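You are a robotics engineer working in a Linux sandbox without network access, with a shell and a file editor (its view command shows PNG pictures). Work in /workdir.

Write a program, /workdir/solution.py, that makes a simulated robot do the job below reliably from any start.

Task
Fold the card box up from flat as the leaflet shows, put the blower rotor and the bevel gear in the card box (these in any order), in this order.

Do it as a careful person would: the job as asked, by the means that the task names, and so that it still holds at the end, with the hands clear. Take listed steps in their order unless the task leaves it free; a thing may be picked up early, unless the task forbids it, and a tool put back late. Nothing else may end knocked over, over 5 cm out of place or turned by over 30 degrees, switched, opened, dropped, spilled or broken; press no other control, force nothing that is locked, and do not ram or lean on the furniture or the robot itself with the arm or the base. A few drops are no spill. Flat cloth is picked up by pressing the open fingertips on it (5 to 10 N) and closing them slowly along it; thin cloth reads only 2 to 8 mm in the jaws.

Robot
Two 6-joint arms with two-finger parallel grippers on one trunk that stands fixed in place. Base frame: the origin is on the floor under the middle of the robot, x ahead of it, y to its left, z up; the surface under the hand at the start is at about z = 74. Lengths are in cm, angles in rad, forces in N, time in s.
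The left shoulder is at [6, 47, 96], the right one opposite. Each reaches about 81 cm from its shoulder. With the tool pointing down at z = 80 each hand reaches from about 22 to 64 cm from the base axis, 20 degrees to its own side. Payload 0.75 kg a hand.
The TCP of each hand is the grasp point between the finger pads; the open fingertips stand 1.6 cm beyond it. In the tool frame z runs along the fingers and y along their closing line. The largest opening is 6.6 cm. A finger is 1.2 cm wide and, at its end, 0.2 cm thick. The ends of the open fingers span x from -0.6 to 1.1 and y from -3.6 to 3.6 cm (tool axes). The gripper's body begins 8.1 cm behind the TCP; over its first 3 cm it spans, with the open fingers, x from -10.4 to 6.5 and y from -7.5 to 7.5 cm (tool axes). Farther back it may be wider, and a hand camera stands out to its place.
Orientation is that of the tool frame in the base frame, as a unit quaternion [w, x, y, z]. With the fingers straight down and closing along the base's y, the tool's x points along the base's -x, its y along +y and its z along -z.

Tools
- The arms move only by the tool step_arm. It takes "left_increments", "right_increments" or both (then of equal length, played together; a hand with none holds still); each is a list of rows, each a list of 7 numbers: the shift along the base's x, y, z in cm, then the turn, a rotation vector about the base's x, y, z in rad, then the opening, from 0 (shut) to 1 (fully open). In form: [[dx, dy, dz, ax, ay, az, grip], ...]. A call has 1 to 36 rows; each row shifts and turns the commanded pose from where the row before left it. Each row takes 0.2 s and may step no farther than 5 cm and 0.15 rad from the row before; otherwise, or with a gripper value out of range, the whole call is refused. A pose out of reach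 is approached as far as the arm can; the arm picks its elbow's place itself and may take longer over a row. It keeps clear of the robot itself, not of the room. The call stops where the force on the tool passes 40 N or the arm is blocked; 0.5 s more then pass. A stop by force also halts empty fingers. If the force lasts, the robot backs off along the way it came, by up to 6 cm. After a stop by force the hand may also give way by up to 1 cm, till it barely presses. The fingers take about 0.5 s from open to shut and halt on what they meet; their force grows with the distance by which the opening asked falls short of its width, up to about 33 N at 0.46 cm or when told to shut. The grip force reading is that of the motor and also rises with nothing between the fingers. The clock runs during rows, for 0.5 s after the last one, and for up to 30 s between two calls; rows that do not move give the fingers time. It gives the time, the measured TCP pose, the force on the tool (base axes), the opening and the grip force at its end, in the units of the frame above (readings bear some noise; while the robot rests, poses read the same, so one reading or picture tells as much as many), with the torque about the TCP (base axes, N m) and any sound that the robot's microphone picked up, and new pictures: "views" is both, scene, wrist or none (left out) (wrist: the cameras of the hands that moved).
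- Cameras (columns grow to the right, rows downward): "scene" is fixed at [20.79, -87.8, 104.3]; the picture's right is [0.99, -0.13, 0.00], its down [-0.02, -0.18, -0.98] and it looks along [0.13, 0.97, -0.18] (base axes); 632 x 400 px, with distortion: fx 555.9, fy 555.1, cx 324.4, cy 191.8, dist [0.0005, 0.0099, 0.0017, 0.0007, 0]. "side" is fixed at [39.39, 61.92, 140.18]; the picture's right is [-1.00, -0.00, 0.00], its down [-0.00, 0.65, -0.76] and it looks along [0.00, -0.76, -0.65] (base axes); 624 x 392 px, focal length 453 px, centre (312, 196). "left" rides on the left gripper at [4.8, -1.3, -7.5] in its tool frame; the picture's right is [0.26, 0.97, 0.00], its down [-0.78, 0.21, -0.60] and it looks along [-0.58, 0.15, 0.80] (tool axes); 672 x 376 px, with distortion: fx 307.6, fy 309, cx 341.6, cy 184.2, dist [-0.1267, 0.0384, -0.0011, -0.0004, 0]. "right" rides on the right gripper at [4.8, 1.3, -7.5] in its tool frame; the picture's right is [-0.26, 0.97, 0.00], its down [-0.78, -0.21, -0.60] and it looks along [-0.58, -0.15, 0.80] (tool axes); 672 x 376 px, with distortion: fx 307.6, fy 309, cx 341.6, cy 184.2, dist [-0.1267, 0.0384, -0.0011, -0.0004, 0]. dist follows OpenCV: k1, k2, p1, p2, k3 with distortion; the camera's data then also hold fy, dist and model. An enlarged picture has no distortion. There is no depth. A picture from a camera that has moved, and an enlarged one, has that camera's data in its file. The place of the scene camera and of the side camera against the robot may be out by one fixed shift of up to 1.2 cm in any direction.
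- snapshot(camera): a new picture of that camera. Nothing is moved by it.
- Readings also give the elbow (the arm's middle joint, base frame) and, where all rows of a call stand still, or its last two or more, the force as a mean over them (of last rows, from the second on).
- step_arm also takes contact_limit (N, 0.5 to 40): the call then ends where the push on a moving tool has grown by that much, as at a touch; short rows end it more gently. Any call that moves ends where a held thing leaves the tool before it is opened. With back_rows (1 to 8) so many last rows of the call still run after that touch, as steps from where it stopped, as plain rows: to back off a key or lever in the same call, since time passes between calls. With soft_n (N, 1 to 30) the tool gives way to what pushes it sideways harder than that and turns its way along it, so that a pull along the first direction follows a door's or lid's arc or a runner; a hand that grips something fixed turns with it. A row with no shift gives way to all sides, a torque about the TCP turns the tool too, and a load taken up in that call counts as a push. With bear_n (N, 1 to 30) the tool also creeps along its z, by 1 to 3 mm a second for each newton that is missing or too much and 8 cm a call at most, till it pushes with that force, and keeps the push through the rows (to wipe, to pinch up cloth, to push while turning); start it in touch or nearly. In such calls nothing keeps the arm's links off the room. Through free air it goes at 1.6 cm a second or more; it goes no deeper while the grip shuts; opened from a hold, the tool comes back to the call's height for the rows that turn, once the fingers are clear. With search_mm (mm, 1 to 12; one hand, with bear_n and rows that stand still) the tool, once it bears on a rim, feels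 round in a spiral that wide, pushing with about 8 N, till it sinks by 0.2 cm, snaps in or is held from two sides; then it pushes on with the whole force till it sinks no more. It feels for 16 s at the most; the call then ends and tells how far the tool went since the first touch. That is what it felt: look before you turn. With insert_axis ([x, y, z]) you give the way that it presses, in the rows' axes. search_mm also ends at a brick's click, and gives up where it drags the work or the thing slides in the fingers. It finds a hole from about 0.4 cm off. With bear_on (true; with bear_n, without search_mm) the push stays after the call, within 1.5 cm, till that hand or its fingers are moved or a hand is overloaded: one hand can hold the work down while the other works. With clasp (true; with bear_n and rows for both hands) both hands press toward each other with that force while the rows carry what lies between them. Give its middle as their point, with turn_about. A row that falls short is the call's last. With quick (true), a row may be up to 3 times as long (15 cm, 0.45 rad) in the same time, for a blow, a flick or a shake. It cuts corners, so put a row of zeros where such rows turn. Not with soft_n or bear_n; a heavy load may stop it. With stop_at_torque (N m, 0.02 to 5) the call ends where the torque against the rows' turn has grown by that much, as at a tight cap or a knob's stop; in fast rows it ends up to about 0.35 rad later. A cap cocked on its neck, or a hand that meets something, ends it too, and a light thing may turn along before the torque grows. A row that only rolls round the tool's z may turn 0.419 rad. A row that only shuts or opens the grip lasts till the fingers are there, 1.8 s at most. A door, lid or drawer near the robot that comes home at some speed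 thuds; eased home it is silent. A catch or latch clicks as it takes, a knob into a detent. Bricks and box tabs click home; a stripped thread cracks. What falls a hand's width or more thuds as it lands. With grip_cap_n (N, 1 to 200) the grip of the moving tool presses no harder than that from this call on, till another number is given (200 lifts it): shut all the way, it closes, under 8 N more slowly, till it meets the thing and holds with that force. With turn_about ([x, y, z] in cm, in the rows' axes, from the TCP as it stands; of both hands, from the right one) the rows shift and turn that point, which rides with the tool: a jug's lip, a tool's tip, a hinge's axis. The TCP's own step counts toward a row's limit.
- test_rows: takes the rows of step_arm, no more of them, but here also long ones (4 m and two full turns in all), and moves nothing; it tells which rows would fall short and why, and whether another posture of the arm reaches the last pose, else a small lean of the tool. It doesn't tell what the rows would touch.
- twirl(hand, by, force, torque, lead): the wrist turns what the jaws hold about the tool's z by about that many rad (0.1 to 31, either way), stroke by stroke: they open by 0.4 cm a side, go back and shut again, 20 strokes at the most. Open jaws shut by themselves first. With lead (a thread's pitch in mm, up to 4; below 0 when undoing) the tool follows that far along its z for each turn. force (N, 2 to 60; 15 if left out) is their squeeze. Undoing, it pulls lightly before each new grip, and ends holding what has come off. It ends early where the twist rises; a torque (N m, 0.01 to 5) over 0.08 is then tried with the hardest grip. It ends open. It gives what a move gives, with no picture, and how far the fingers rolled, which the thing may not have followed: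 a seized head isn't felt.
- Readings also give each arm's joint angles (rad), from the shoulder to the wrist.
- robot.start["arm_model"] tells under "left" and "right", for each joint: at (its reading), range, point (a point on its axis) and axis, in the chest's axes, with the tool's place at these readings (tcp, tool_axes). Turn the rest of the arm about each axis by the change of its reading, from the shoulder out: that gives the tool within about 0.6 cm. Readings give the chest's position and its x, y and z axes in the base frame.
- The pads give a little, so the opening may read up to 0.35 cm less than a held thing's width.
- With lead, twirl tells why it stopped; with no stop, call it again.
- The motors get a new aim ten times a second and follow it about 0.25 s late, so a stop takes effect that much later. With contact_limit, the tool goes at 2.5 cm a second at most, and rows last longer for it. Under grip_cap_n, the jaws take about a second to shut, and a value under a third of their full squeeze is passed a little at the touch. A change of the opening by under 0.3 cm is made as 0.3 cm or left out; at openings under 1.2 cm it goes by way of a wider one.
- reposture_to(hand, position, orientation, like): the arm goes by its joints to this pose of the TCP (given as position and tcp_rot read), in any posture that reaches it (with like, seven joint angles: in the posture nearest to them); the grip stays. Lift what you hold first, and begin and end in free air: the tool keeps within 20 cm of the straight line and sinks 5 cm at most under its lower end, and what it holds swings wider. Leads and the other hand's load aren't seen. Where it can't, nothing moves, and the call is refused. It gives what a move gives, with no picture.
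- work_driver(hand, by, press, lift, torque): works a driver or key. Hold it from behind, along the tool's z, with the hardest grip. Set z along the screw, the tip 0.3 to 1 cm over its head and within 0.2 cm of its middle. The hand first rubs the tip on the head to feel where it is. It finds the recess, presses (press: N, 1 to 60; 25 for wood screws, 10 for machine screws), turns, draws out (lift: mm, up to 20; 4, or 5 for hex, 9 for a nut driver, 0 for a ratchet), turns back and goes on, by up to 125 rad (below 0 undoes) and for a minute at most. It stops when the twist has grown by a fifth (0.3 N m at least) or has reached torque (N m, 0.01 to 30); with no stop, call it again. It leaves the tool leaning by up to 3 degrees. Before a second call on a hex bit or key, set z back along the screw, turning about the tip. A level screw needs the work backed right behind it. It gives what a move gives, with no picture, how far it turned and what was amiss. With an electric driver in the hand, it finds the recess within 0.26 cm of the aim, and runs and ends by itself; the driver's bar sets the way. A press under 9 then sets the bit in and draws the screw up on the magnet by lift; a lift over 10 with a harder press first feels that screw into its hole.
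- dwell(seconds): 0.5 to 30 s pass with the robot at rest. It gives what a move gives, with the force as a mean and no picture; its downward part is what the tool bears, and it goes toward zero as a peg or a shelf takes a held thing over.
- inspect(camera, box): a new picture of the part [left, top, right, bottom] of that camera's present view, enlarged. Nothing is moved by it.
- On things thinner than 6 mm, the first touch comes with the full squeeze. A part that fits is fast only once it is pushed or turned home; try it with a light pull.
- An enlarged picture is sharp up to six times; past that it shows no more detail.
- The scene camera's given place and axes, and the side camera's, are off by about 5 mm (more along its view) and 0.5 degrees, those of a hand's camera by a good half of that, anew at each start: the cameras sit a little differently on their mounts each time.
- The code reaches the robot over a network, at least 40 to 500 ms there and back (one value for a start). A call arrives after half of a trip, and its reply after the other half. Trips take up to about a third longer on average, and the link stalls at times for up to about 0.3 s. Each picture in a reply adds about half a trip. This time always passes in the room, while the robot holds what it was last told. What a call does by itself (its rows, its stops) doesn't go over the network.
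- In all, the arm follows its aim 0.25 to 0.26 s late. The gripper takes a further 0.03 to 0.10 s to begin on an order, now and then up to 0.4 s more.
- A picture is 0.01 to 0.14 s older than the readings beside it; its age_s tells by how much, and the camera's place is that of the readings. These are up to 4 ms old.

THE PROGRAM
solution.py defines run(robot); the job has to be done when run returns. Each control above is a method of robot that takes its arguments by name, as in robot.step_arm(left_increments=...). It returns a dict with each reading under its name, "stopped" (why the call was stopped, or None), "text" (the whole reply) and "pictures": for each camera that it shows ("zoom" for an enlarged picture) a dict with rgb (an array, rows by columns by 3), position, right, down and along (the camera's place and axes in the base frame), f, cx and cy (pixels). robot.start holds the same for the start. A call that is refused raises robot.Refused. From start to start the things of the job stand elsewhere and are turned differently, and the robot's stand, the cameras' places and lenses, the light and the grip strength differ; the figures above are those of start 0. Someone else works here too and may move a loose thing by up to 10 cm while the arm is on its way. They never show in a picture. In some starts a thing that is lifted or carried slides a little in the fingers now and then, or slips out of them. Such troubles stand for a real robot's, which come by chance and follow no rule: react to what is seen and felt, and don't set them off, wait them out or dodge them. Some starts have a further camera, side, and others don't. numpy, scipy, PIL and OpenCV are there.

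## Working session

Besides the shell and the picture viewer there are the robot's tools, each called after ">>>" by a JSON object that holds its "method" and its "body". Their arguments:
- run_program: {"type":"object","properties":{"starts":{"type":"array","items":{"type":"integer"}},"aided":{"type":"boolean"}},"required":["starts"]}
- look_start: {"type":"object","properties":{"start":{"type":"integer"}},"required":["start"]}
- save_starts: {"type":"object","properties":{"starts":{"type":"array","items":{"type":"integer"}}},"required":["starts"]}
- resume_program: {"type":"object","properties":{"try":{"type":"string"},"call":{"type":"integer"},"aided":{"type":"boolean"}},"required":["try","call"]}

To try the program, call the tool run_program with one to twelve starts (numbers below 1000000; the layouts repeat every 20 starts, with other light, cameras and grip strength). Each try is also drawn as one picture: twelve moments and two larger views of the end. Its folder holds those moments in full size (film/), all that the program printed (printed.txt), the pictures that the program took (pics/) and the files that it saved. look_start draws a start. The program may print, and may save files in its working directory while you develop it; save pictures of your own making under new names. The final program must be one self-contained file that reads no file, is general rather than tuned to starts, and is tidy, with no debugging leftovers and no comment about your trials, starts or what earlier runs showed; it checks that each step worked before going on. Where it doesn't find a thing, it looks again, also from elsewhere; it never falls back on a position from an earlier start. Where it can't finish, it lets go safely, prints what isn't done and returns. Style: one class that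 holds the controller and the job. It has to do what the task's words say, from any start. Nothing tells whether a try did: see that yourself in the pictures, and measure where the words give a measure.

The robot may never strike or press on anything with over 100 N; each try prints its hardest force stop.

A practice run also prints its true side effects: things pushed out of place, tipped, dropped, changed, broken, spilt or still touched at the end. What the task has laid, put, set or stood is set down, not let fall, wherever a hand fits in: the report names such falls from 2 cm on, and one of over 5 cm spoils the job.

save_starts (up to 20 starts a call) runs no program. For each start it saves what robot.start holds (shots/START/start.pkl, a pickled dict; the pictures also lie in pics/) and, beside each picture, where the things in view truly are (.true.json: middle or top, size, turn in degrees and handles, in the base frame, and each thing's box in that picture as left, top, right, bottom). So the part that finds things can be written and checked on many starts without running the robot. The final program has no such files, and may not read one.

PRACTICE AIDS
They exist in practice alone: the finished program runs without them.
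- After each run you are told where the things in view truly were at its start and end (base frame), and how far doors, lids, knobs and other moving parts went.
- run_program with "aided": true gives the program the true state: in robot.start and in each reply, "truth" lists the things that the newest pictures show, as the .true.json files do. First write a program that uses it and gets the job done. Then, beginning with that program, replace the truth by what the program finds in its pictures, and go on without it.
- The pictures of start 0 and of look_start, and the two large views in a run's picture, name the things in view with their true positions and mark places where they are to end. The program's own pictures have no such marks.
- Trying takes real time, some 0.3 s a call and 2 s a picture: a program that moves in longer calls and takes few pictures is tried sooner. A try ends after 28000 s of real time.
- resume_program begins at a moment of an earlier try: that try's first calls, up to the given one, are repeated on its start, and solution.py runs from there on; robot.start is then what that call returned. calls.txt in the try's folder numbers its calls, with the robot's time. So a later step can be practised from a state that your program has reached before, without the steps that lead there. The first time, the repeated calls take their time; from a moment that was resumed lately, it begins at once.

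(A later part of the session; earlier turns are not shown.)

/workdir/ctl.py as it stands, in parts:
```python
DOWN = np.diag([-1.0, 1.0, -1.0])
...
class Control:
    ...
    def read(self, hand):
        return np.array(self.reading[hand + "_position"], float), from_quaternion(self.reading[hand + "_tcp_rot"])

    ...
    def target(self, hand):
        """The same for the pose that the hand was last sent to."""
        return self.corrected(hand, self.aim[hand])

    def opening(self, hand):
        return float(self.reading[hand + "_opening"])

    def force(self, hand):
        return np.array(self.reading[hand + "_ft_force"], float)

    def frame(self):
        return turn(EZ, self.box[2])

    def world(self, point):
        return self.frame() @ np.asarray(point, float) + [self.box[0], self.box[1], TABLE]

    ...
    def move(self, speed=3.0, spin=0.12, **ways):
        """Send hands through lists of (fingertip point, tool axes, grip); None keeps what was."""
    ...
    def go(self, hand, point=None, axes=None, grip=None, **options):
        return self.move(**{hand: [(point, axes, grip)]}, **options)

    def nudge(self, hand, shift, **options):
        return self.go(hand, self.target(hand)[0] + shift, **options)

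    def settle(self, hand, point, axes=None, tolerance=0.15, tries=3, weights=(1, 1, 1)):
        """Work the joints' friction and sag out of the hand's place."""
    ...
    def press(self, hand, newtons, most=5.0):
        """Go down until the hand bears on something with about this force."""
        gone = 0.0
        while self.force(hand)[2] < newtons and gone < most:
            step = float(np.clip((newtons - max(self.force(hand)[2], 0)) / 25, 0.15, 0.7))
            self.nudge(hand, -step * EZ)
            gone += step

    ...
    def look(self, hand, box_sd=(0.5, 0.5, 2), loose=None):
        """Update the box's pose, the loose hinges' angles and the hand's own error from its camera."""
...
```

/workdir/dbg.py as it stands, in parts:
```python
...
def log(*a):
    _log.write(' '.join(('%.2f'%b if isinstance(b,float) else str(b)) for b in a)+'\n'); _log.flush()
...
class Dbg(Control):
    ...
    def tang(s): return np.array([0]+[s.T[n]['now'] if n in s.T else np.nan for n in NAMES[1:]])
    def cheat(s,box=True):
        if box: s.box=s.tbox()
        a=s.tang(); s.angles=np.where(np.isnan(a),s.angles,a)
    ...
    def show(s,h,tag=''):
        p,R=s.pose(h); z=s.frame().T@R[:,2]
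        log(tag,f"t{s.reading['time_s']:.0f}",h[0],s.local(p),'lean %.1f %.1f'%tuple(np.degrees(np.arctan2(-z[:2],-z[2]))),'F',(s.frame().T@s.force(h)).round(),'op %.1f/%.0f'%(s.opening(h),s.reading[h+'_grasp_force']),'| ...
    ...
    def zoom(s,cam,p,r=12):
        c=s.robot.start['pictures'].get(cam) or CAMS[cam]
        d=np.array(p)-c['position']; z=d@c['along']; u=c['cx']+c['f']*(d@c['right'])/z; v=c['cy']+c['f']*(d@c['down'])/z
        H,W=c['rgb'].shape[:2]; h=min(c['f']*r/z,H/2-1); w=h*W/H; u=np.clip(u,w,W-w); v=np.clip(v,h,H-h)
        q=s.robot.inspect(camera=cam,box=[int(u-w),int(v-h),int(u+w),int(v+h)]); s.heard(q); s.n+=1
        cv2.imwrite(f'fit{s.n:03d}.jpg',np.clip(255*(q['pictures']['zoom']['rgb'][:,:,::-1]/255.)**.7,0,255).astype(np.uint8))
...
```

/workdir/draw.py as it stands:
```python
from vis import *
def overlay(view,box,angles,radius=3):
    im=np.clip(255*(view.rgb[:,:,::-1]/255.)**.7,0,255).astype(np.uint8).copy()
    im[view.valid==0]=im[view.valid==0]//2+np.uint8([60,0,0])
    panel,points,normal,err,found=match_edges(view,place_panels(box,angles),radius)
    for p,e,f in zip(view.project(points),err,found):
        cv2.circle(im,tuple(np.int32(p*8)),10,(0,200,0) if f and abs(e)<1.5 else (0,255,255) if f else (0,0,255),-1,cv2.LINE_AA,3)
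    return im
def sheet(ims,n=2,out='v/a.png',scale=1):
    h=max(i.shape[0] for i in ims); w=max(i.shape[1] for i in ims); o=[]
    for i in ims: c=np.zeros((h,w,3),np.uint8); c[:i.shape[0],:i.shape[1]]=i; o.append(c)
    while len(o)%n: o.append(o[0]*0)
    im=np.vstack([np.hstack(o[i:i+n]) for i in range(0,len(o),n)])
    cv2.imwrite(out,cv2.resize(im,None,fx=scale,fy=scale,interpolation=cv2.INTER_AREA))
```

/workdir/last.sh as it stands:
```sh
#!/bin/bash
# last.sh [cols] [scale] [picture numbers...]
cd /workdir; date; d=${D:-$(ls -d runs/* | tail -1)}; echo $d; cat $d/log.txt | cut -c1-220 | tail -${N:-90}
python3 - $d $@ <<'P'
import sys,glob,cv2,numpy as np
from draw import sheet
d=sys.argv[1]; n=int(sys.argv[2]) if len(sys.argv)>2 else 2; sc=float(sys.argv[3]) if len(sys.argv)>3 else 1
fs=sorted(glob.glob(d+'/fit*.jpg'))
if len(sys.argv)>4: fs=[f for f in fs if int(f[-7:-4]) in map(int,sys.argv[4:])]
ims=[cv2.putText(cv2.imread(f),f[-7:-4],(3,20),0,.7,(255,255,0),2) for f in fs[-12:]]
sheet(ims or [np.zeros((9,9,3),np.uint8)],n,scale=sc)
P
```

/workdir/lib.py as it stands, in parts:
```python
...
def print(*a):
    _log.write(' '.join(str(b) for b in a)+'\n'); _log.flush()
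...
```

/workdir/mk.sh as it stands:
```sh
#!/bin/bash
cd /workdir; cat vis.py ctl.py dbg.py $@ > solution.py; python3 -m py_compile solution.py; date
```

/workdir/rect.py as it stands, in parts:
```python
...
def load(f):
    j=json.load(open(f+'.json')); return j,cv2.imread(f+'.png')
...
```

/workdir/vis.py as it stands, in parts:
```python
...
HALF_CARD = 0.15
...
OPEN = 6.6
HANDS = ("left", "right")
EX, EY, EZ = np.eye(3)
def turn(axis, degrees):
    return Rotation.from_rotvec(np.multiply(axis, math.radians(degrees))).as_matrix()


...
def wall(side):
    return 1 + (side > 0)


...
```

```bash
cd /workdir; cat runs/024*/log.txt | cut -c1-200; cat e4.py; ls runs
```

```text
 look1 l 0.99 106 box [41.97  9.48 -2.98] d [ 0.69  0.57 -0.03] w [ 3.2 -1.7 -1. ] 
 look2 l 0.94 65 box [42.    9.53 -2.94] d [ 0.63  0.44 -0.18] w [ 3.1 -1.2 -1.4] 
above t8 l [-9.84 -1.9   0.59] lean -3.9 -0.2 F [ 1. -2. -1.] op 6.6/0 |  box[42.   9.5 -3. ] t0
down t12 l [-9.65 -2.12  0.27] lean -4.5 0.5 F [-8. 12. 30.] op 6.6/0 |  box[42.   9.5 -3. ] t0
  # ['10.36 times; it has an f, cx and cy of its own']
1 t13 l [-9.74 -2.11  0.26] lean -4.2 0.6 F [-9. 13. 32.] op 6.4/3 |  box[42.   9.5 -3. ] t0
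2 t14 l [-9.89 -2.1   0.22] lean -3.8 0.5 F [-10.  14.  28.] op 6.1/3 |  box[42.   9.5 -3. ] t0
3 t16 l [-9.86 -2.22  0.21] lean -3.4 0.5 F [-11.  13.  27.] op 5.7/0 |  box[42.1  9.4 -3. ] t0
4 t17 l [-9.68 -2.49  0.23] lean -3.4 1.1 F [-9. 10. 25.] op 5.6/5 |  box[42.2  9.2 -3. ] t0
5 t18 l [-9.57 -2.64  0.28] lean -2.8 1.3 F [-8.  9. 24.] op 5.4/12 | F0 box[42.4  9.  -3. ] t0
sq t24 l [-9.55 -2.68  0.28] lean -2.7 1.4 F [-8.  8. 24.] op 5.4/12 | F0 box[42.4  9.  -3. ] t0
  # ['10.36 times; it has an f, cx and cy of its own']
2 t25 l [-9.53 -2.71  0.38] lean -1.3 1.8 F [-4.  6. 23.] op 5.4/12 | F2 box[42.4  9.  -3. ] t0
4 t26 l [-9.51 -2.73  0.51] lean 0.7 1.6 F [-5.  7. 21.] op 5.4/12 | F4 box[42.4  9.  -3. ] t0
  # ['10.36 times; it has an f, cx and cy of its own']
6 t27 l [-9.46 -2.73  0.63] lean 2.4 2.0 F [-4.  5. 21.] op 5.4/12 | F6 box[42.4  9.  -3. ] t0
8 t28 l [-9.42 -2.75  0.75] lean 4.4 1.8 F [-3.  5. 21.] op 5.4/12 | F8 box[42.4  9.  -3. ] t0
  # ['10.36 times; it has an f, cx and cy of its own']
10 t29 l [-9.39 -2.76  0.85] lean 6.1 1.9 F [-2.  4. 20.] op 5.4/12 | F10 box[42.4  9.  -3. ] t0
13 t30 l [-9.22 -2.73  0.8 ] lean 9.3 2.3 F [ 1.  1. 16.] op 4.2/0 |  box[42.   9.1 -3. ] t0
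  # ['10.36 times; it has an f, cx and cy of its own']
rel t32 l [-10.88  -1.66   4.9 ] lean 12.2 -1.2 F [ 0.  0. -3.] op 6.6/0 |  box[42.   9.2 -3. ] t0
def run(robot):
    x=X(robot); x.box(); W,D=x.W,x.D; h='left'
    Rr=rv(D([1,0,0])*rad(25))@rv([0,0,rad(-8)])@DOWN
    Rl=rv(D([1,0,0])*-rad(22))@rv([0,0,rad(-8)])@DOWN
    O=-Rl[:,1]*3.3
    x.path(right=[(W([-9.8,-4,8]),Rr,0)],left=[(W([-9.8,18.5,8])+O,Rl,1)])
    x.fine('right',W([-9.8,-4,1.5]))
    x.press('right',16,.4); x.box(); x.show('right')
    x.fine('left',W([-9.6,18,1.2])+O); x.show('left')
    x.press('left',4,.2); x.show('left')
    z0=x.L(x.tip('left')-O)[2]; print('z0',z0)
    x.snap('left'); x.snap('side')
    for i in range(6):
        x.go('left',x.ctip('left')+D([0,-.5,0])); x.show('left')
    x.zoom('side',W([-9.8,15,1]),8)
    x.box()
    c=x.L(x.ctip('left')-O); r0=c[1]-10.5
    def at(a,r): return W([c[0],10.5+r*math.cos(rad(a)),z0+r*math.sin(rad(a))])+O
    for a in range(0,50,6):
        x.go('left',at(a,r0)); x.show('left',a)
    x.zoom('side',W([-9.8,15,1]),8)
    x.go('left',at(45,8.5),v=1); x.show('left','rel')
    x.go('left',at(5,8.5),v=1); x.show('left','rel')
    if x.T['left front ear']['now']<8: return
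    x.go('left',at(2,5),v=1); x.show('left','under')
    for top in (60,90,120,150):
        x.path(left=[(at(a,4.6),None,None) for a in range(20,top+1,10)],v=1); x.show('left',top)
        x.path(left=[(at(a,4.6),None,None) for a in range(top,9,-10)],v=1); x.show('left','rel')
    r=robot.dwell(seconds=10); x.tr(r); x.show('left','10s')
    x.zoom('side',W([-9.8,15,1]),8)
002_start10
003_start10
004_start6
005_start6
006_start6
007_start6
008_start6
009_start7
010_start17
011_start17
012_start10
013_start10
014_start17
015_start17
016_start17
017_start7
018_start10
019_start6
020_start10
021_start10
022_start6
023_start6
024_start6
```

View /workdir/start0/pics/000_scene.png

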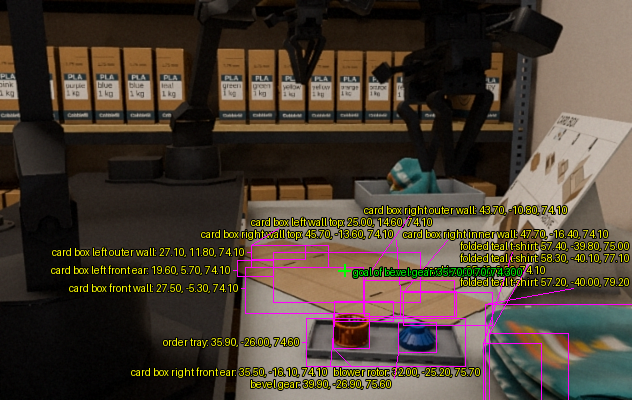

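View /workdir/start0/pics/000_side.png

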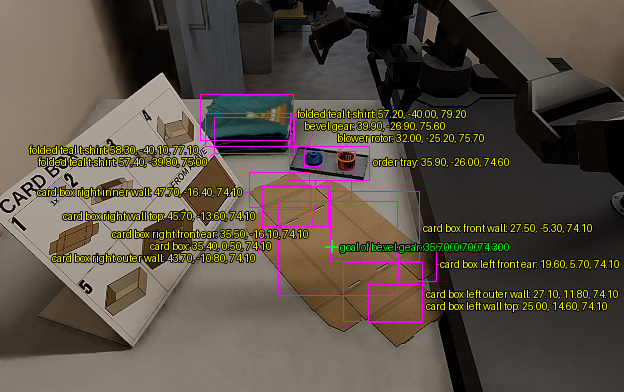

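```bash
cd /workdir; cat > e9.py <<'E'
def p1(x,h,hinge,out,length,yaw,idx,cap=10,N=20,top=45,lean=-2.6,spin=.12):
    W=x.world; out=np.array(out,float); hinge=np.array([*hinge,0.]); axl=np.cross(out,EZ)
    def R(t): return x.frame()@turn(axl,t)@turn(EZ,yaw)@DOWN
    P=lambda z: W(hinge+out*(length+.3-3.3)+z*EZ)
    log('== cap',cap,'N',N,'lean',lean)
    x.go(h,P(7),R(lean),1); x.look(h,(.1,.1,.2))
    x.go(h,P(1.5),R(lean)); x.settle(h,P(1.0),R(lean)); x.look(h,(.2,.2,.5)); x.settle(h,P(.8),R(lean)); x.show(h,'above')
    x.press(h,N); x.show(h,'down')
    op=6.6; c,A=x.target(h); ax=x.frame()@axl; o=x.frame()@out
    for t in range(1,8):
        op-=.31; A=turn(ax,.3)@A
        x.go(h,c,A,op/6.6,grip_cap_n=cap); x.show(h,t)
        if x.reading[h+'_grasp_force']>cap*.5 and x.opening(h)>op+.08: break
    H=W(hinge+.15*EZ); c,A=x.target(h)
    x.move(spin=spin,**{h:[(H+turn(ax,t)@(c-H),turn(ax,t)@A,(x.opening(h)-.7)/6.6) for t in np.arange(6.5,top,6.5)]}); x.show(h,'up')
    ok=x.tang()[idx]>20
    x.zoom('scene',W(hinge+out*(length-2)+.5*EZ),5)
    x.go(h,grip=1); x.nudge(h,7*EZ); x.show(h,'rel'); x.cheat()
    return ok
def run_(robot):
    x=Dbg(robot); x.cheat()
    for cap,N,lean in ((10,20,-2.6),(14,25,-2.),(18,30,-2.)):
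        if p1(x,'left',(-6.65,0),(-1,0,0),6.25,90,1,cap=cap,N=N,lean=lean,top=40): break
E
./mk.sh e9.py
```

```text
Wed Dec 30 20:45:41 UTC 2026
```

>>> {"method": "run_program", "body": {"starts": [6], "aided": true}}

```text
start 6: the program ran to its end; ended at 39 s after 42 calls; force stops 0; side effects: none; picture: runs/025_start6/film.png
truly, at the start (base frame, cm): card box middle [42.0, 9.5, 74.1], turned -93.0 degrees; blower rotor middle [34.2, -25.7, 75.7], turned -148.0 degrees; card box inside top [42.4, 9.5, 74.3], turned -93.0 degrees; bevel gear middle [38.4, -32.5, 75.6], turned -148.0 degrees; card box front wall middle [32.2, 10.1, 74.1], turned to 0.0 degrees (shut 90.0, open 0.0); card box right inner wall middle [40.8, -11.4, 74.1], turned to 0.0 degrees (shut 90.0, open 0.0); order tray middle [36.3, -29.1, 74.6], turned -148.0 degrees; card box right front ear middle [31.5, -3.4, 74.1], turned to 0.0 degrees (shut 90.0, open 0.0); card box right wall top middle [41.0, -7.9, 74.1], turned to 0.0 degrees (shut 90.0, open 0.0); card box right outer wall middle [41.2, -4.5, 74.1], turned to 0.0 degrees (shut 90.0, open 0.0); card box back wall middle [51.8, 9.0, 74.1], turned to 0.0 degrees (shut 90.0, open 0.0); card box left front ear middle [33.1, 23.5, 74.1], turned to 0.0 degrees (shut 90.0, open 0.0); card box left outer wall middle [42.8, 23.5, 74.1], turned to 0.0 degrees (shut 90.0, open 0.0); card box right back ear middle [50.9, -4.5, 74.1], turned to 0.0 degrees (shut 90.0, open 0.0); card box left wall top middle [43.0, 27.0, 74.1], turned to 0.0 degrees (shut 90.0, open 0.0); card box left back ear middle [52.4, 22.4, 74.1], turned to 0.0 degrees (shut 90.0, open 0.0)
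truly, at the end (base frame, cm): card box middle [40.0, 10.1, 74.1], turned -92.0 degrees; blower rotor middle [34.2, -25.7, 75.7], turned -148.0 degrees; card box inside top [40.4, 10.1, 74.3], turned -92.0 degrees; bevel gear middle [38.4, -32.5, 75.6], turned -148.0 degrees; card box front wall middle [30.3, 10.5, 75.0], turned to 15.3 degrees (shut 90.0, open 0.0); card box left front ear middle [31.0, 24.0, 74.9], turned to 0.0 degrees (shut 90.0, open 0.0); card box right front ear middle [29.9, -2.9, 74.9], turned to 0.0 degrees (shut 90.0, open 0.0); card box left outer wall middle [40.6, 24.1, 74.2], turned to 0.1 degrees (shut 90.0, open 0.0); card box right outer wall middle [39.4, -3.9, 74.2], turned to 0.0 degrees (shut 90.0, open 0.0); card box back wall middle [49.8, 9.7, 74.2], turned to 0.0 degrees (shut 90.0, open 0.0); card box left wall top middle [40.8, 27.6, 74.2], turned to -0.0 degrees (shut 90.0, open 0.0); card box right wall top middle [39.2, -7.4, 74.2], turned to -0.0 degrees (shut 90.0, open 0.0); card box left inner wall middle [40.9, 31.0, 74.2], turned to 0.0 degrees (shut 90.0, open 0.0); card box left back ear middle [50.2, 23.2, 74.2], turned to 0.0 degrees (shut 90.0, open 0.0); card box right back ear middle [49.1, -3.8, 74.2], turned to 0.0 degrees (shut 90.0, open 0.0); card box right inner wall middle [39.1, -10.8, 74.2], turned to -0.0 degrees (shut 90.0, open 0.0)
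truly, parts that move: card box front wall turns from 90 (shut) to 0 (open) degrees: 0 at the start, 0 to 43.8 on the way, 15.3 at the end; card box right inner wall turns from 90 (shut) to 0 (open) degrees: 0 at the start, 0 to 0 on the way, -0 at the end; card box right front ear turns from 90 (shut) to 0 (open) degrees: 0 at the start, 0 to 0 on the way, 0 at the end; card box right wall top turns from 90 (shut) to 0 (open) degrees: 0 at the start, 0 to 0 on the way, -0 at the end; card box right outer wall turns from 90 (shut) to 0 (open) degrees: 0 at the start, 0 to 0.1 on the way, 0 at the end; card box back wall turns from 90 (shut) to 0 (open) degrees: 0 at the start, 0 to 0 on the way, 0 at the end; card box left front ear turns from 90 (shut) to 0 (open) degrees: 0 at the start, 0 to 0 on the way, 0 at the end; card box left outer wall turns from 90 (shut) to 0 (open) degrees: 0 at the start, 0 to 0.1 on the way, 0.1 at the end
```

```bash
cd /workdir; ./last.sh 3 0.6
```

```text
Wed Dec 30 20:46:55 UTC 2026
runs/025_start6
== cap 10 N 20 lean -2.60
 look1 l 0.98 98 box [41.97  9.48 -2.98] d [ 0.64  0.61 -0.02] w [ 3.2 -1.4 -1.1] 
 look2 l 0.96 70 box [42.02  9.51 -2.91] d [ 0.55  0.53 -0.15] w [ 3.3 -1.  -1.6] 
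above t10 l [-9.86 -0.02  0.62] lean -2.6 0.0 F [ 5. -5. -3.] op 6.6/0 |  box[42.   9.5 -3. ] t0
down t14 l [-9.63 -0.32  0.23] lean -3.2 1.0 F [-5.  6. 21.] op 6.6/0 |  box[42.   9.5 -3. ] t0
1 t16 l [-9.63 -0.35  0.24] lean -3.2 1.0 F [-8. 10. 23.] op 6.4/4 |  box[41.9  9.5 -3. ] t0
2 t16 l [-9.49 -0.52  0.26] lean -3.1 1.2 F [-7.  9. 20.] op 6.3/8 |  box[42.1  9.3 -3. ] t0
up t18 l [-9.54 -0.44  2.03] lean 35.4 2.2 F [ 0.  1. 11.] op 5.6/0 | F5 box[41.2  9.6 -3. ] t0
  # ['7.31 times; it has an f, cx and cy of its own']
rel t21 l [-10.4    0.13   6.69] lean 38.0 0.0 F [ 0.  0. -3.] op 6.6/0 | F5 box[41.   9.8 -3. ] t0
== cap 14 N 25 lean -2.00
 look4 l 0.99 90 box [40.98  9.78 -2.98] d [ 0.71  0.69 -0.2 ] w [ 3.4 -1.2 -1.7] F5
 look5 l 0.99 72 box [41.06  9.82 -2.95] d [ 0.54  0.6  -0.24] w [ 3.4 -0.9 -2. ] F5
above t28 l [-9.92  0.1   0.72] lean -1.8 -0.1 F [-2.  3.  0.] op 6.6/0 | F5 box[41.   9.8 -3. ] t0
down t33 l [-9.26 -0.51  0.16] lean -3.0 1.3 F [-9. 10. 26.] op 6.5/0 | F5 box[41.5  9.3 -3. ] t0
1 t34 l [-9.25 -0.52  0.16] lean -3.1 1.2 F [-8. 10. 27.] op 6.5/0 | F5 box[41.5  9.3 -3. ] t0
2 t35 l [-9.12 -0.6   0.18] lean -2.8 1.7 F [-8. 11. 28.] op 6.3/8 | F5 box[41.5  9.2 -3. ] t0
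up t37 l [-9.01 -0.54  2.14] lean 35.2 3.5 F [ 3.  1. 17.] op 5.9/13 | F44 box[40.8  9.5 -3. ] t0
  # ['7.31 times; it has an f, cx and cy of its own']
rel t39 l [-10.44   0.08   6.42] lean 38.1 0.1 F [ 5. -3. -3.] op 6.6/0 | F15 box[40.  10.1 -2. ] t0
```

```bash
cd /workdir; cat lay.py | head -40; cat kin.py; python3 - <<'E'
import pickle
s=pickle.load(open('shots/10/start.pkl','rb'))
for h in ('left','right'):
    m=s['arm_model'][h]
    print(h,m if isinstance(m,str) else {k:v for k,v in m.items()})
E
```

```text
import json,glob,numpy as np,cv2,math
def things(i):
    T={}
    for f in sorted(glob.glob(f'shots/{i}/pics/*.true.json')):
        for t in json.load(open(f))['things']: T.setdefault(t['name'],t)
    return T
def rect(t):
    a=math.radians(t['yaw']); R=np.array([[math.cos(a),-math.sin(a)],[math.sin(a),math.cos(a)]])
    s=np.array(t['size'][:2])/2
    return np.array([[1,1],[1,-1],[-1,-1],[-1,1]])*s@R.T+t['centre'][:2]
Q=[(24.2,6.4),(16.5,6.4),(16.5,12.7),(10.5,13.05)]
OUT=Q+[(-u,v) for u,v in Q[::-1]]; OUT=np.array(OUT+[(u,-v) for u,v in OUT[::-1]])
def blank(x,y,yaw):
    a=math.radians(yaw); R=np.array([[math.cos(a),-math.sin(a)],[math.sin(a),math.cos(a)]]); return OUT@R.T+[x,y]
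S=3
def px(P): return np.int32(np.c_[(60-P[:,1])*S,(75-P[:,0])*S])
if __name__=='__main__':
  ims=[]
  for i in range(20):
    T=things(i); im=np.full((70*S,112*S,3),255,np.uint8); ob=np.zeros(im.shape[:2],np.uint8)
    b=T['card box']; cv2.fillPoly(im,[px(blank(*b['centre'][:2],b['yaw']))],(100,160,210))
    for n,t in T.items():
        if 'size' in t and 'centre' in t and 'card box' not in n and 'leaflet' not in n:
            cv2.polylines(im,[px(rect(t))],True,(0,0,0)); cv2.fillPoly(ob,[px(rect(t))],1)
    cv2.line(im,(0,(75-17)*S),(999,(75-17)*S),(0,0,255)); cv2.line(im,(60*S,0),(60*S,999),(200,200,200))
    for r in(59,69): cv2.circle(im,(107*S,69*S),r*S,(0,180,0))
    cv2.circle(im,(13*S,69*S),59*S,(255,0,0))
    ob=cv2.dilate(ob,np.ones((5,5)))
    res=[]
    for x,yaw in((33,-90),(36,-90),(39,-90),(36,-110),(36,-70)):
        for y in range(35,-10,-1):
            m=np.zeros_like(ob); cv2.fillPoly(m,[px(blank(x,y,yaw))],1)
            if (m&ob).any(): break
        res.append(y+1)
    print(i,b['centre'][:2],b['yaw'],'tray',T.get('order tray',T['bevel gear'])['centre'][:2],'order tray' in T,res,[n for n in T if 'card box' not in n and n not in('order tray','bevel gear','blower rotor','folded teal t-shirt')])
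    cv2.putText(im,str(i),(3,14),0,.5,(0,0,0)); cv2.rectangle(im,(0,0),im.shape[1::-1],(0,0,0),1); ims.append(im)
  cv2.imwrite('v/a.png',np.vstack([np.hstack(ims[i:i+4]) for i in range(0,20,4)]))
import numpy as np, math, pickle
from scipy.spatial.transform import Rotation as Ro
from scipy.optimize import least_squares
M=pickle.load(open('/workdir/shots/0/start.pkl','rb'))['arm_model']
def fk(h,q):
    m=M[h]; R=np.eye(3); t=np.zeros(3); pts=[]; ax=[]
    for j,i in enumerate([0,1,3,4,5,6]):
        p=np.array(m['point'][i]); a=np.array(m['axis'][i]); a=a/np.linalg.norm(a)
        pts.append(R@p+t+[0,0,96]); ax.append(R@a)
        r=Ro.from_rotvec(a*(q[j]-m['at'][i])).as_matrix()
        t=t+R@(p-r@p); R=R@r
    return R@np.array(m['tcp'])+t+[0,0,96], R@np.array(m['tool_axes']).T, pts, ax
if __name__=='__main__':
    np.set_printoptions(precision=3,suppress=True)
    for h in M:
        p,R,pts,ax=fk(h,np.zeros(6)); print(h,p,R,np.array(pts),np.array(ax),sep='\n')
    import cv2
    ims=[]
    for i,c in((11,'scene'),(3,'scene'),(10,'side'),(7,'side')):
        s=pickle.load(open(f'shots/{i}/start.pkl','rb'))['pictures'][c]; im=np.clip(s['rgb'][:,:,::-1]*1.8,0,255).astype(np.uint8).copy()
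        def pr(P):
            d=np.array(P)-s['position']; z=d@s['along']; return int(s['cx']+s['f']*(d@s['right'])/z),int(s['cy']+s['f']*(d@s['down'])/z)
        for z,col in((83.3,(0,255,0)),(80,(0,0,255))):
            for y in range(-60,61,4): cv2.circle(im,pr([15,y,z]),1,col,-1)
        ims.append(cv2.resize(im,(632,400)))
    cv2.imwrite('v/a.png',np.vstack([np.hstack(ims[:2]),np.hstack(ims[2:])]))
left {'at': [0.46827, 0.33074, 0.0, 1.40237, 0.00052, 1.43169, 0.46304], 'range': [[-3.05433, 3.05433], [-1.81514, 1.22173], [0.0, 0.0], [0.03491, 3.10669], [-3.05433, 3.05433], [-1.8326, 2.19911], [-3.05433, 3.05433]], 'point': [[6.0, 47.0, -4.81], [6.0, 47.0, 0.0], [6.0, 47.0, 0.0], [19.72, 40.06, 26.44], [37.33, 31.15, 23.21], [46.14, 26.7, 21.59], [45.92, 26.8, 11.12]], 'axis': [[0.0, 0.0, -1.0], [0.4513, 0.8924, 0.0], [0.0, 0.0, 0.0], [0.4513, 0.8924, 0.0], [-0.8806, 0.4454, 0.1616], [0.4513, 0.8924, -0.0006], [0.0211, -0.01, 0.9997]], 'slides': [False, False, False, False, False, False, False], 'tcp': [45.72, 26.9, 1.62], 'tool_axes': [[-0.9998, 0.0042, 0.0203], [0.0044, 0.9999, 0.0099], [-0.0203, 0.01, -0.9997]]}
right {'at': [0.91735, 0.3365, 0.0, 1.24163, 0.00035, 1.58214, 0.91368], 'range': [[-3.05433, 3.05433], [-1.81514, 1.22173], [0.0, 0.0], [0.03491, 3.10669], [-3.05433, 3.05433], [-1.8326, 2.19911], [-3.05433, 3.05433]], 'point': [[6.0, -47.0, -4.8], [6.0, -47.0, 0.0], [6.0, -47.0, 0.0], [15.44, -34.67, 26.35], [27.59, -18.79, 26.21], [33.67, -10.85, 26.14], [33.55, -11.0, 15.66]], 'axis': [[0.0, 0.0, 1.0], [-0.794, 0.6079, 0.0], [0.0, 0.0, 0.0], [-0.794, 0.6079, 0.0], [0.6079, 0.794, -0.0072], [-0.794, 0.6079, 0.0004], [-0.0116, -0.0145, -0.9998]], 'slides': [False, False, False, False, False, False, False], 'tcp': [33.45, -11.14, 6.16], 'tool_axes': [[-0.9999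, -0.0029, 0.0109], [-0.0031, 0.9999, -0.0145], [-0.0109, -0.0145, -0.9998]]}
```

```bash
cd /workdir; cat > job.py <<'E'


class Job(Dbg):
    def tool(self, yaw=0.0, lean_x=0.0, lean_y=0.0):
        """Tool axes: fingers down, turned by yaw, the wrist tipped toward the box's +x and +y."""
        return self.frame() @ turn(EY, lean_x) @ turn(EX, -lean_y) @ turn(EZ, yaw) @ DOWN

    def prise(self, hand, hinge, index, out, length, yaw, cap):
        out, hinge = np.array(out, float), np.array([*hinge, HALF_CARD])
        axis = self.frame() @ np.cross(out, EZ)
        axes = turn(axis, -2.2) @ self.tool(yaw)
        spot = hinge + out * (length + 0.3 - OPEN / 2)
        self.go(hand, self.world(spot + 6 * EZ), axes, 1)
        self.look(hand, (0.5, 0.5, 2), {index: 3})
        self.go(hand, self.world(spot + 1.6 * EZ), axes)
        self.settle(hand, self.world(spot + 1.2 * EZ), axes, tries=1)
        self.look(hand, (0.2, 0.2, 0.5))
        self.settle(hand, self.world(spot + 0.7 * EZ), axes)
        self.show(hand, 'above')
        self.press(hand, 22)
        self.show(hand, 'down')
        point, axes = self.target(hand)
        opening = OPEN
        for step in range(7):
            opening -= 0.31
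            axes = turn(axis, 0.3) @ axes
            self.go(hand, point, axes, opening / OPEN, grip_cap_n=cap)
            self.show(hand, step)
            if self.reading[hand + "_grasp_force"] > 6 and self.opening(hand) > opening + 0.08:
                break
        pivot, grip = self.world(hinge), (self.opening(hand) - 0.7) / OPEN
        self.move(**{hand: [(pivot + turn(axis, a) @ (point - pivot), turn(axis, a) @ axes, grip) for a in np.arange(6.5, 46, 6.5)]})
        self.show(hand, 'up')
        self.move(**{hand: [(None, None, 1), (None, None, 1), (self.target(hand)[0] + 2 * EZ + self.frame() @ out * 0.5, None, 1)]}, grip_cap_n=200)
        self.go(hand, self.world(spot + 7 * EZ), self.tool(yaw))
        self.angles[index] = 12
        self.look(hand, (1.5, 1.5, 3), {index: 10})
        self.show(hand, 'rel')

    def hold(self, hand, spot, axes, newtons=16):
        self.go(hand, self.world([*spot, 11]), axes, 0)
        self.go(hand, self.world([*spot, 2]))
        self.settle(hand, self.world([*spot, 1.2]), tolerance=0.4, tries=1)
        self.press(hand, newtons)
        self.show(hand, 'hold')
E
cat > e10.py <<'E'
def run_(robot):
    x=Job(robot); x.cheat(); h='left'; W=x.world
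    for s in (1,-1):
        for k in range(3):
            x.prise(h,(6.65*s,0),wall(s),(s,0,0),6.25,90,13)
            if x.angles[wall(s)]>11: break
    x.go(h,W([0,6,12]))
    for s in (1,-1):
        x.hold('right',(-3*s,-8),x.tool(90,0,-32))
        def P(r,z): return W([s*(6.65+r-3.3),5,z])
        x.go(h,P(7,9),x.tool(90),1); x.look(h,(.5,.5,2),{wall(s):5}); x.go(h,P(7,1.2)); x.settle(h,P(6.8,.8),tries=1); x.show(h,'start')
        a0=x.angles[wall(s)]
        way=[P(5.5*math.cos(math.radians(a)),max(.8,5.5*math.sin(math.radians(a))-1.1)) for a in np.linspace(a0,62,6)]
        x.move(speed=1,left=[(p,None,None) for p in way]); x.show(h,'62')
        x.go(h,P(-3,3.9),speed=1.5); x.show(h,'over'); x.zoom('scene',W([0,0,3]),14)
        for z in (2.5,1.5,1,.6,.3):
            x.go(h,P(-4.2,z),speed=1.5); x.show(h,z)
            if x.force(h)[2]>12: break
        x.zoom('scene',W([0,0,3]),14)
        x.move(left=[(P(-3.5,4),None,None),(P(0,9),None,None),(P(2,11),None,None)]); x.show(h,'rel')
        x.nudge('right',9*EZ); x.cheat(); x.look(h,(.5,.5,2),{wall(s):10})
E
./mk.sh job.py e10.py
```

```text
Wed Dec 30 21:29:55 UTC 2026
```

>>> {"method": "run_program", "body": {"starts": [10], "aided": true}}

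```text
start 10: the program ran to its end; ended at 151 s after 130 calls; force stops 0; side effects: none; picture: runs/026_start10/film.png
truly, at the start (base frame, cm): card box middle [35.0, 14.2, 74.1], turned -90.0 degrees; blower rotor middle [31.6, -16.5, 75.7], turned -112.0 degrees; card box inside top [35.4, 14.2, 74.3], turned -90.0 degrees; bevel gear middle [39.0, -19.6, 75.6], turned -112.0 degrees; card box left back ear middle [44.8, 27.6, 74.1], turned to 0.0 degrees (shut 90.0, open 0.0); card box left outer wall middle [35.1, 28.2, 74.1], turned to 0.0 degrees (shut 90.0, open 0.0); card box left wall top middle [35.1, 31.7, 74.1], turned to 0.0 degrees (shut 90.0, open 0.0); card box back wall middle [44.9, 14.2, 74.1], turned to 0.0 degrees (shut 90.0, open 0.0); card box left inner wall middle [35.1, 35.1, 74.1], turned to 0.0 degrees (shut 90.0, open 0.0); card box right inner wall middle [35.0, -6.7, 74.1], turned to 0.0 degrees (shut 90.0, open 0.0); order tray middle [35.3, -18.0, 74.6], turned -112.0 degrees; card box right wall top middle [35.0, -3.3, 74.1], turned to 0.0 degrees (shut 90.0, open 0.0); card box right outer wall middle [35.0, 0.2, 74.1], turned to 0.0 degrees (shut 90.0, open 0.0); card box left front ear middle [25.4, 27.7, 74.1], turned to 0.0 degrees (shut 90.0, open 0.0); card box right front ear middle [25.3, 0.7, 74.1], turned to 0.0 degrees (shut 90.0, open 0.0); card box right back ear middle [44.7, 0.7, 74.1], turned to 0.0 degrees (shut 90.0, open 0.0)
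truly, at the end (base frame, cm): card box middle [43.1, 14.3, 74.1], turned -114.0 degrees; blower rotor middle [31.6, -16.5, 75.7], turned -112.0 degrees; card box inside top [43.5, 14.2, 74.3], turned -114.0 degrees; bevel gear middle [39.0, -19.6, 75.6], turned -112.0 degrees; card box right outer wall middle [37.5, 1.5, 74.2], turned to 0.0 degrees (shut 90.0, open 0.0); card box right wall top middle [36.1, -1.7, 74.2], turned to -0.0 degrees (shut 90.0, open 0.0); card box front wall middle [34.2, 18.2, 75.1], turned to 17.6 degrees (shut 90.0, open 0.0); card box right front ear middle [29.0, 5.8, 75.1], turned to 0.0 degrees (shut 90.0, open 0.0); card box right back ear middle [46.6, -1.9, 74.2], turned to 0.1 degrees (shut 90.0, open 0.0); card box right inner wall middle [34.7, -4.8, 74.2], turned to -0.0 degrees (shut 90.0, open 0.0); card box back wall middle [52.1, 10.4, 74.2], turned to 0.0 degrees (shut 90.0, open 0.0); card box left front ear middle [39.7, 30.5, 75.1], turned to 0.0 degrees (shut 90.0, open 0.0); card box left outer wall middle [48.7, 27.2, 74.1], turned to 0.0 degrees (shut 90.0, open 0.0); card box left wall top middle [50.1, 30.4, 74.2], turned to 0.0 degrees (shut 90.0, open 0.0); order tray middle [35.3, -18.0, 74.6], turned -112.0 degrees; card box left back ear middle [57.3, 22.8, 74.2], turned to 0.1 degrees (shut 90.0, open 0.0)
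truly, parts that move: card box left back ear turns from 90 (shut) to 0 (open) degrees: 0 at the start, 0 to 0.1 on the way, 0.1 at the end; card box left outer wall turns from 90 (shut) to 0 (open) degrees: 0 at the start, 0 to 0.1 on the way, 0 at the end; card box left wall top turns from 90 (shut) to 0 (open) degrees: 0 at the start, 0 to 0 on the way, 0 at the end; card box back wall turns from 90 (shut) to 0 (open) degrees: 0 at the start, 0 to 0.3 on the way, 0 at the end; card box left inner wall turns from 90 (shut) to 0 (open) degrees: 0 at the start, 0 to 0 on the way, 0 at the end; card box right inner wall turns from 90 (shut) to 0 (open) degrees: 0 at the start, 0 to 0 on the way, -0 at the end; card box right wall top turns from 90 (shut) to 0 (open) degrees: 0 at the start, 0 to 0 on the way, -0 at the end; card box right outer wall turns from 90 (shut) to 0 (open) degrees: 0 at the start, 0 to 0.1 on the way, 0 at the end
```

```bash
cd /workdir; ./last.sh 3 0.6
```

```text
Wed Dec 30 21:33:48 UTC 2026
runs/026_start10
 look1 l 0.99 110 box [35.07 14.36 -0.37] d [-0.07 -0.16  0.03] w [-2.9 -0.3  3.2] 
 look2 l 0.99 75 box [35.1  14.38 -0.36] d [-0.14 -0.21 -0.02] w [-2.8 -0.3  3.2] 
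above t8 l [ 9.82 -0.07  0.75] lean 2.3 -0.1 F [-6.  5.  2.] op 6.6/0 |  box[35.  14.2  0. ] t0
down t13 l [ 9.93 -0.05  0.11] lean 2.4 -0.1 F [-14.  12.  23.] op 6.4/0 |  box[35.  14.2  0. ] t0
0 t14 l [ 9.94 -0.05  0.11] lean 2.4 -0.1 F [-16.  13.  23.] op 6.4/0 |  box[35.  14.2  0. ] t0
1 t15 l [10.35 -0.32  0.1 ] lean 1.5 0.8 F [-3.  3. 19.] op 6.1/3 |  box[35.6 13.9  0. ] t0
2 t16 l [10.42 -0.38  0.14] lean 1.2 0.8 F [-3.  2. 20.] op 6.0/13 |  box[35.7 13.8  0. ] t0
  # ['left hand out of reach, approached as far as the arm can: row 6 (row 6: joint 6 at its end (1 is at the shoulder); short by 0.4 cm and 0.122 rad)']
up t18 l [10.91 -1.05  1.86] lean -32.0 1.2 F [ 0. -4.  9.] op 5.4/0 |  box[36.4 13.5  0. ] t0
 look3 l 0.97 102 box [36.08 14.03  0.2 ] d [-0.18 -0.19  0.04] w [-2.9 -0.1  3.1] B1
rel t21 l [8.47 1.37 6.13] lean 0.9 -1.1 F [-6.  5.  1.] op 6.6/0 |  box[36.  13.9  1. ] t0
 look4 l 0.99 101 box [36.01 14.02  0.25] d [-0.16 -0.19  0.03] w [-2.9 -0.3  3.1] B1
 look5 l 0.96 73 box [36.02 14.05  0.28] d [-0.19 -0.26  0.06] w [-2.7 -0.4  3.1] B1
above t29 l [ 9.94 -0.08  0.71] lean 2.2 0.1 F [-3.  3.  0.] op 6.6/0 |  box[36.  13.9  1. ] t0
down t35 l [10.32 -0.26  0.18] lean 1.6 0.9 F [-11.   9.  23.] op 6.6/0 |  box[36.1 13.8  1. ] t0
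0 t36 l [10.47 -0.44  0.18] lean 1.1 1.2 F [-5.  5. 22.] op 6.4/4 |  box[36.4 13.7  1. ] t0
1 t38 l [10.46 -0.48  0.22] lean 1.0 1.3 F [-4.  2. 22.] op 6.1/4 |  box[36.5 13.6  1. ] t0
2 t39 l [10.66 -0.62  0.28] lean -0.1 1.6 F [-1.  1. 20.] op 5.8/5 |  box[36.8 13.5  1. ] t0
3 t40 l [10.66 -0.63  0.28] lean -0.2 1.7 F [-1.  0. 20.] op 5.8/13 |  box[36.8 13.5  1. ] t0
  # ['left hand out of reach, approached as far as the arm can: row 6 (row 6: joint 6 at its end (1 is at the shoulder); short by 0.5 cm and 0.122 rad)']
up t42 l [10.51 -1.13  1.88] lean -32.6 2.1 F [-1. -2. 11.] op 5.1/0 |  box[37.2 13.3  1. ] t0
 look6 l 0.98 101 box [36.39 14.06  0.97] d [-0.2  -0.26  0.05] w [-3.  -0.3  3. ] B2
rel t45 l [9.12 1.01 5.89] lean 1.3 -1.3 F [-7.  5.  0.] op 6.6/0 |  box[36.4 13.9  1. ] t0
 look7 l 1.00 103 box [36.36 14.03  0.96] d [-0.19 -0.25  0.03] w [-2.9 -0.4  3. ] B1
 look8 l 1.00 75 box [36.35 14.06  1.  ] d [-0.16 -0.3   0.05] w [-2.7 -0.5  3. ] B1
above t51 l [9.85 0.04 0.88] lean 2.5 -0.1 F [-7.  5.  2.] op 6.6/0 |  box[36.4 13.9  1. ] t0
down t57 l [10.15 -0.16  0.14] lean 1.9 0.4 F [-13.  11.  23.] op 6.5/0 |  box[36.5 13.9  1. ] t0
0 t58 l [10.15 -0.16  0.14] lean 1.8 0.5 F [-13.  11.  23.] op 6.5/0 |  box[36.5 13.9  1. ] t0
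1 t59 l [10.42 -0.52  0.18] lean 0.9 1.3 F [-2.  2. 19.] op 6.1/5 |  box[36.9 13.6  1. ] t0
2 t60 l [10.44 -0.56  0.2 ] lean 0.6 1.4 F [-2.  2. 21.] op 6.0/13 |  box[37.  13.6  1. ] t0
  # ['left hand out of reach, approached as far as the arm can: row 6 (row 6: joint 6 at its end (1 is at the shoulder); short by 0.4 cm and 0.122 rad)']
up t62 l [10.38 -1.18  1.87] lean -32.6 1.8 F [-2. -1. 14.] op 5.3/0 |  box[37.5 13.4  1. ] t0
 look9 l 1.00 103 box [36.48 14.16  0.69] d [-0.17 -0.31  0.09] w [-3.  -0.3  3. ] B2
rel t66 l [9.19 0.81 5.59] lean 1.5 -1.0 F [-6.  4.  1.] op 6.6/0 |  box[36.4 14.1  1. ] t0
 look10 l 1.00 86 box [36.49 14.16  0.5 ] d [-0.17 -0.31  0.04] w [-2.6 -0.2  3.1] B2
 look11 l 0.99 81 box [36.47 14.18  0.48] d [-0.13 -0.36 -0.04] w [-2.3 -0.1  3.1] B2
above t73 l [-9.9  -0.08  0.84] lean -2.2 0.1 F [-0.  1.  2.] op 6.6/0 |  box[36.4 14.1  1. ] t0
down t76 l [-9.68 -0.32  0.08] lean -2.8 0.8 F [-6. 10. 22.] op 6.5/0 |  box[36.5 14.   1. ] t0
0 t78 l [-9.61 -0.37  0.1 ] lean -2.6 0.8 F [-5. 11. 22.] op 6.4/4 |  box[36.5 14.   1. ] t0
1 t80 l [-9.6  -0.38  0.12] lean -2.4 0.9 F [-7. 11. 22.] op 6.3/13 | F0 box[36.5 13.9  1. ] t0
up t82 l [-8.76 -0.56  2.21] lean 43.4 2.4 F [-3.  5. 16.] op 5.4/0 | F15 box[36.6 13.7  2. ] t0
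 look12 l 1.00 90 box [36.42 14.08  0.73] d [-0.13 -0.36 -0.06] w [-2.3 -0.2  3. ] F15 B2
rel t86 l [-10.14   0.78   5.61] lean 1.6 -1.3 F [ 3. -4. -1.] op 6.6/0 | F15 box[36.4 14.   1. ] t0
hold t102 r [-2.79 -7.51  0.43] lean 1.3 -33.5 F [-5. -8. 17.] op 0.0/26 | F15 box[36.8 14.8  1. ] t0
 look13 l 1.00 89 box [36.62 14.59  0.48] d [-0.2  -0.54 -0.1 ] w [-2.8 -0.4  3.3] F15 B1
start t107 l [9.76 5.49 0.28] lean 1.5 -0.3 F [-6.  4.  2.] op 6.6/0 | F15 box[36.8 14.8  1. ] t0
62 t110 l [5.47 5.98 1.78] lean 1.7 -0.7 F [ 5. -4. -3.] op 6.6/0 | F15 box[36.6 15.   2. ] t0
over t111 l [-0.07  5.89  2.24] lean 1.4 -0.8 F [ 4. -3. -3.] op 6.6/0 | F15 box[36.6 15.   2. ] t0
  # ['2.34 times; it has an f, cx and cy of its own']
2.50 t113 l [-0.91  5.72  1.5 ] lean 0.8 -0.2 F [ 2. -2.  0.] op 6.6/0 | F15 box[36.6 15.   2. ] t0
1.50 t114 l [-0.87  5.68  0.79] lean 0.7 -0.0 F [ 1. -0.  1.] op 6.6/0 | F15 box[36.6 15.   2. ] t0
1 t115 l [-0.91  5.71  0.28] lean 0.7 -0.0 F [ 2. -0.  2.] op 6.6/0 | F15 box[36.6 15.   2. ] t0
0.60 t116 l [-0.9   5.69  0.2 ] lean 0.6 0.0 F [-0.  2. 11.] op 6.5/0 | F15 box[36.6 15.   2. ] t0
0.30 t117 l [-0.87  5.69  0.19] lean 0.4 0.0 F [-4.  4. 18.] op 6.5/0 | F15 box[36.6 15.   2. ] t0
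  # ['2.34 times; it has an f, cx and cy of its own']
rel t119 l [4.27 6.   8.83] lean 2.2 -1.1 F [-1.  1. -2.] op 6.6/0 | F15 box[36.6 15.   2. ] t0
 look16 l 0.99 106 box [36.39 14.57  1.8 ] d [-0.16 -0.49 -0.05] w [-2.9 -0.3  3.4] F15
hold t136 r [ 3.3  -7.37  0.45] lean 1.1 -33.4 F [-7. -8. 16.] op 0.0/26 | F15 box[37.  15.5  2. ] t0
 look17 l 0.97 78 box [36.88 15.12  1.62] d [-0.34 -0.69 -0.  ] w [-2.8 -0.   2.9] F16
start t140 l [-10.63   5.41   0.52] lean 1.2 -0.8 F [-4.  4.  5.] op 6.6/0 | F14 box[37.  15.6  2. ] t0
62 t143 l [-7.65  6.53  1.74] lean 3.1 -2.7 F [-5.  3. -5.] op 6.6/0 | F28 box[38.  15.8 -2. ] t0
over t144 l [-1.95  6.71  2.43] lean 2.9 -2.2 F [-11.  10.   2.] op 6.6/0 | F35 box[ 42.1  15.1 -18. ] t0
  # ['2.35 times; it has an f, cx and cy of its own']
2.50 t146 l [-0.94  6.92  1.07] lean 3.5 -2.6 F [-11.  11.   4.] op 6.6/0 | F22 box[ 43.4  14.7 -22. ] t0
1.50 t147 l [-0.81  6.91  0.57] lean 3.3 -2.8 F [-14.  13.  15.] op 6.6/0 | F18 box[ 43.6  14.5 -23. ] t0
  # ['2.35 times; it has an f, cx and cy of its own']
rel t149 l [-5.68  5.72  9.5 ] lean 1.6 -1.2 F [ 3. -3. -2.] op 6.6/0 | F18 box[ 43.6  14.5 -23. ] t0
 look20 l 0.97 37 box [ 42.94  14.15 -23.97] d [-0.28 -0.63  0.02] w [-2.7 -0.2  3.1] F16
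```

```bash
cd /workdir; cat > e11.py <<'E'
def run_(robot):
    x=Job(robot); rng=np.random.default_rng(1); D=[]
    c={'left':np.array([36,24,85.]),'right':np.array([36,-14,86.])}
    cur={h:c[h].copy() for h in HANDS}; ori={h:np.array([0.,0,0]) for h in HANDS}
    for k in range(70):
        ways={}
        for h,s in zip(HANDS,(1,-1)):
            if k%7==0:
                cur[h]=c[h]+rng.uniform(-1,1,3)*[7,10,2]; ori[h]=np.array([rng.choice([0,90,-90]) if k%14==0 else ori[h][0],rng.uniform(-10,25),s*rng.uniform(0,30)])
            else:
                cur[h]=cur[h]+rng.normal(size=3)*rng.choice([.3,.7,1.5])*[1,1,.7]; cur[h][2]=np.clip(cur[h][2],82,90)
                if k%7==4: ori[h][1:]+=rng.normal(size=2)*3
            ways[h]=[(cur[h],x.tool(*ori[h]),0)]
        ok=x.move(**ways,spin=.14)
        D.append({h:(x.aim[h],x.read(h),x.reading[h+'_joint angles'],x.force(h),x.reading[h+'_ft_torque'],ok) for h in HANDS})
    pickle.dump((robot.start['arm_model'],x.reading['chest position'] if 'chest position' in x.reading else None,list(x.reading),D),open('cal.pkl','wb'))
E
./mk.sh job.py e11.py
```

```text
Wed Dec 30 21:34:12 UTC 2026
```

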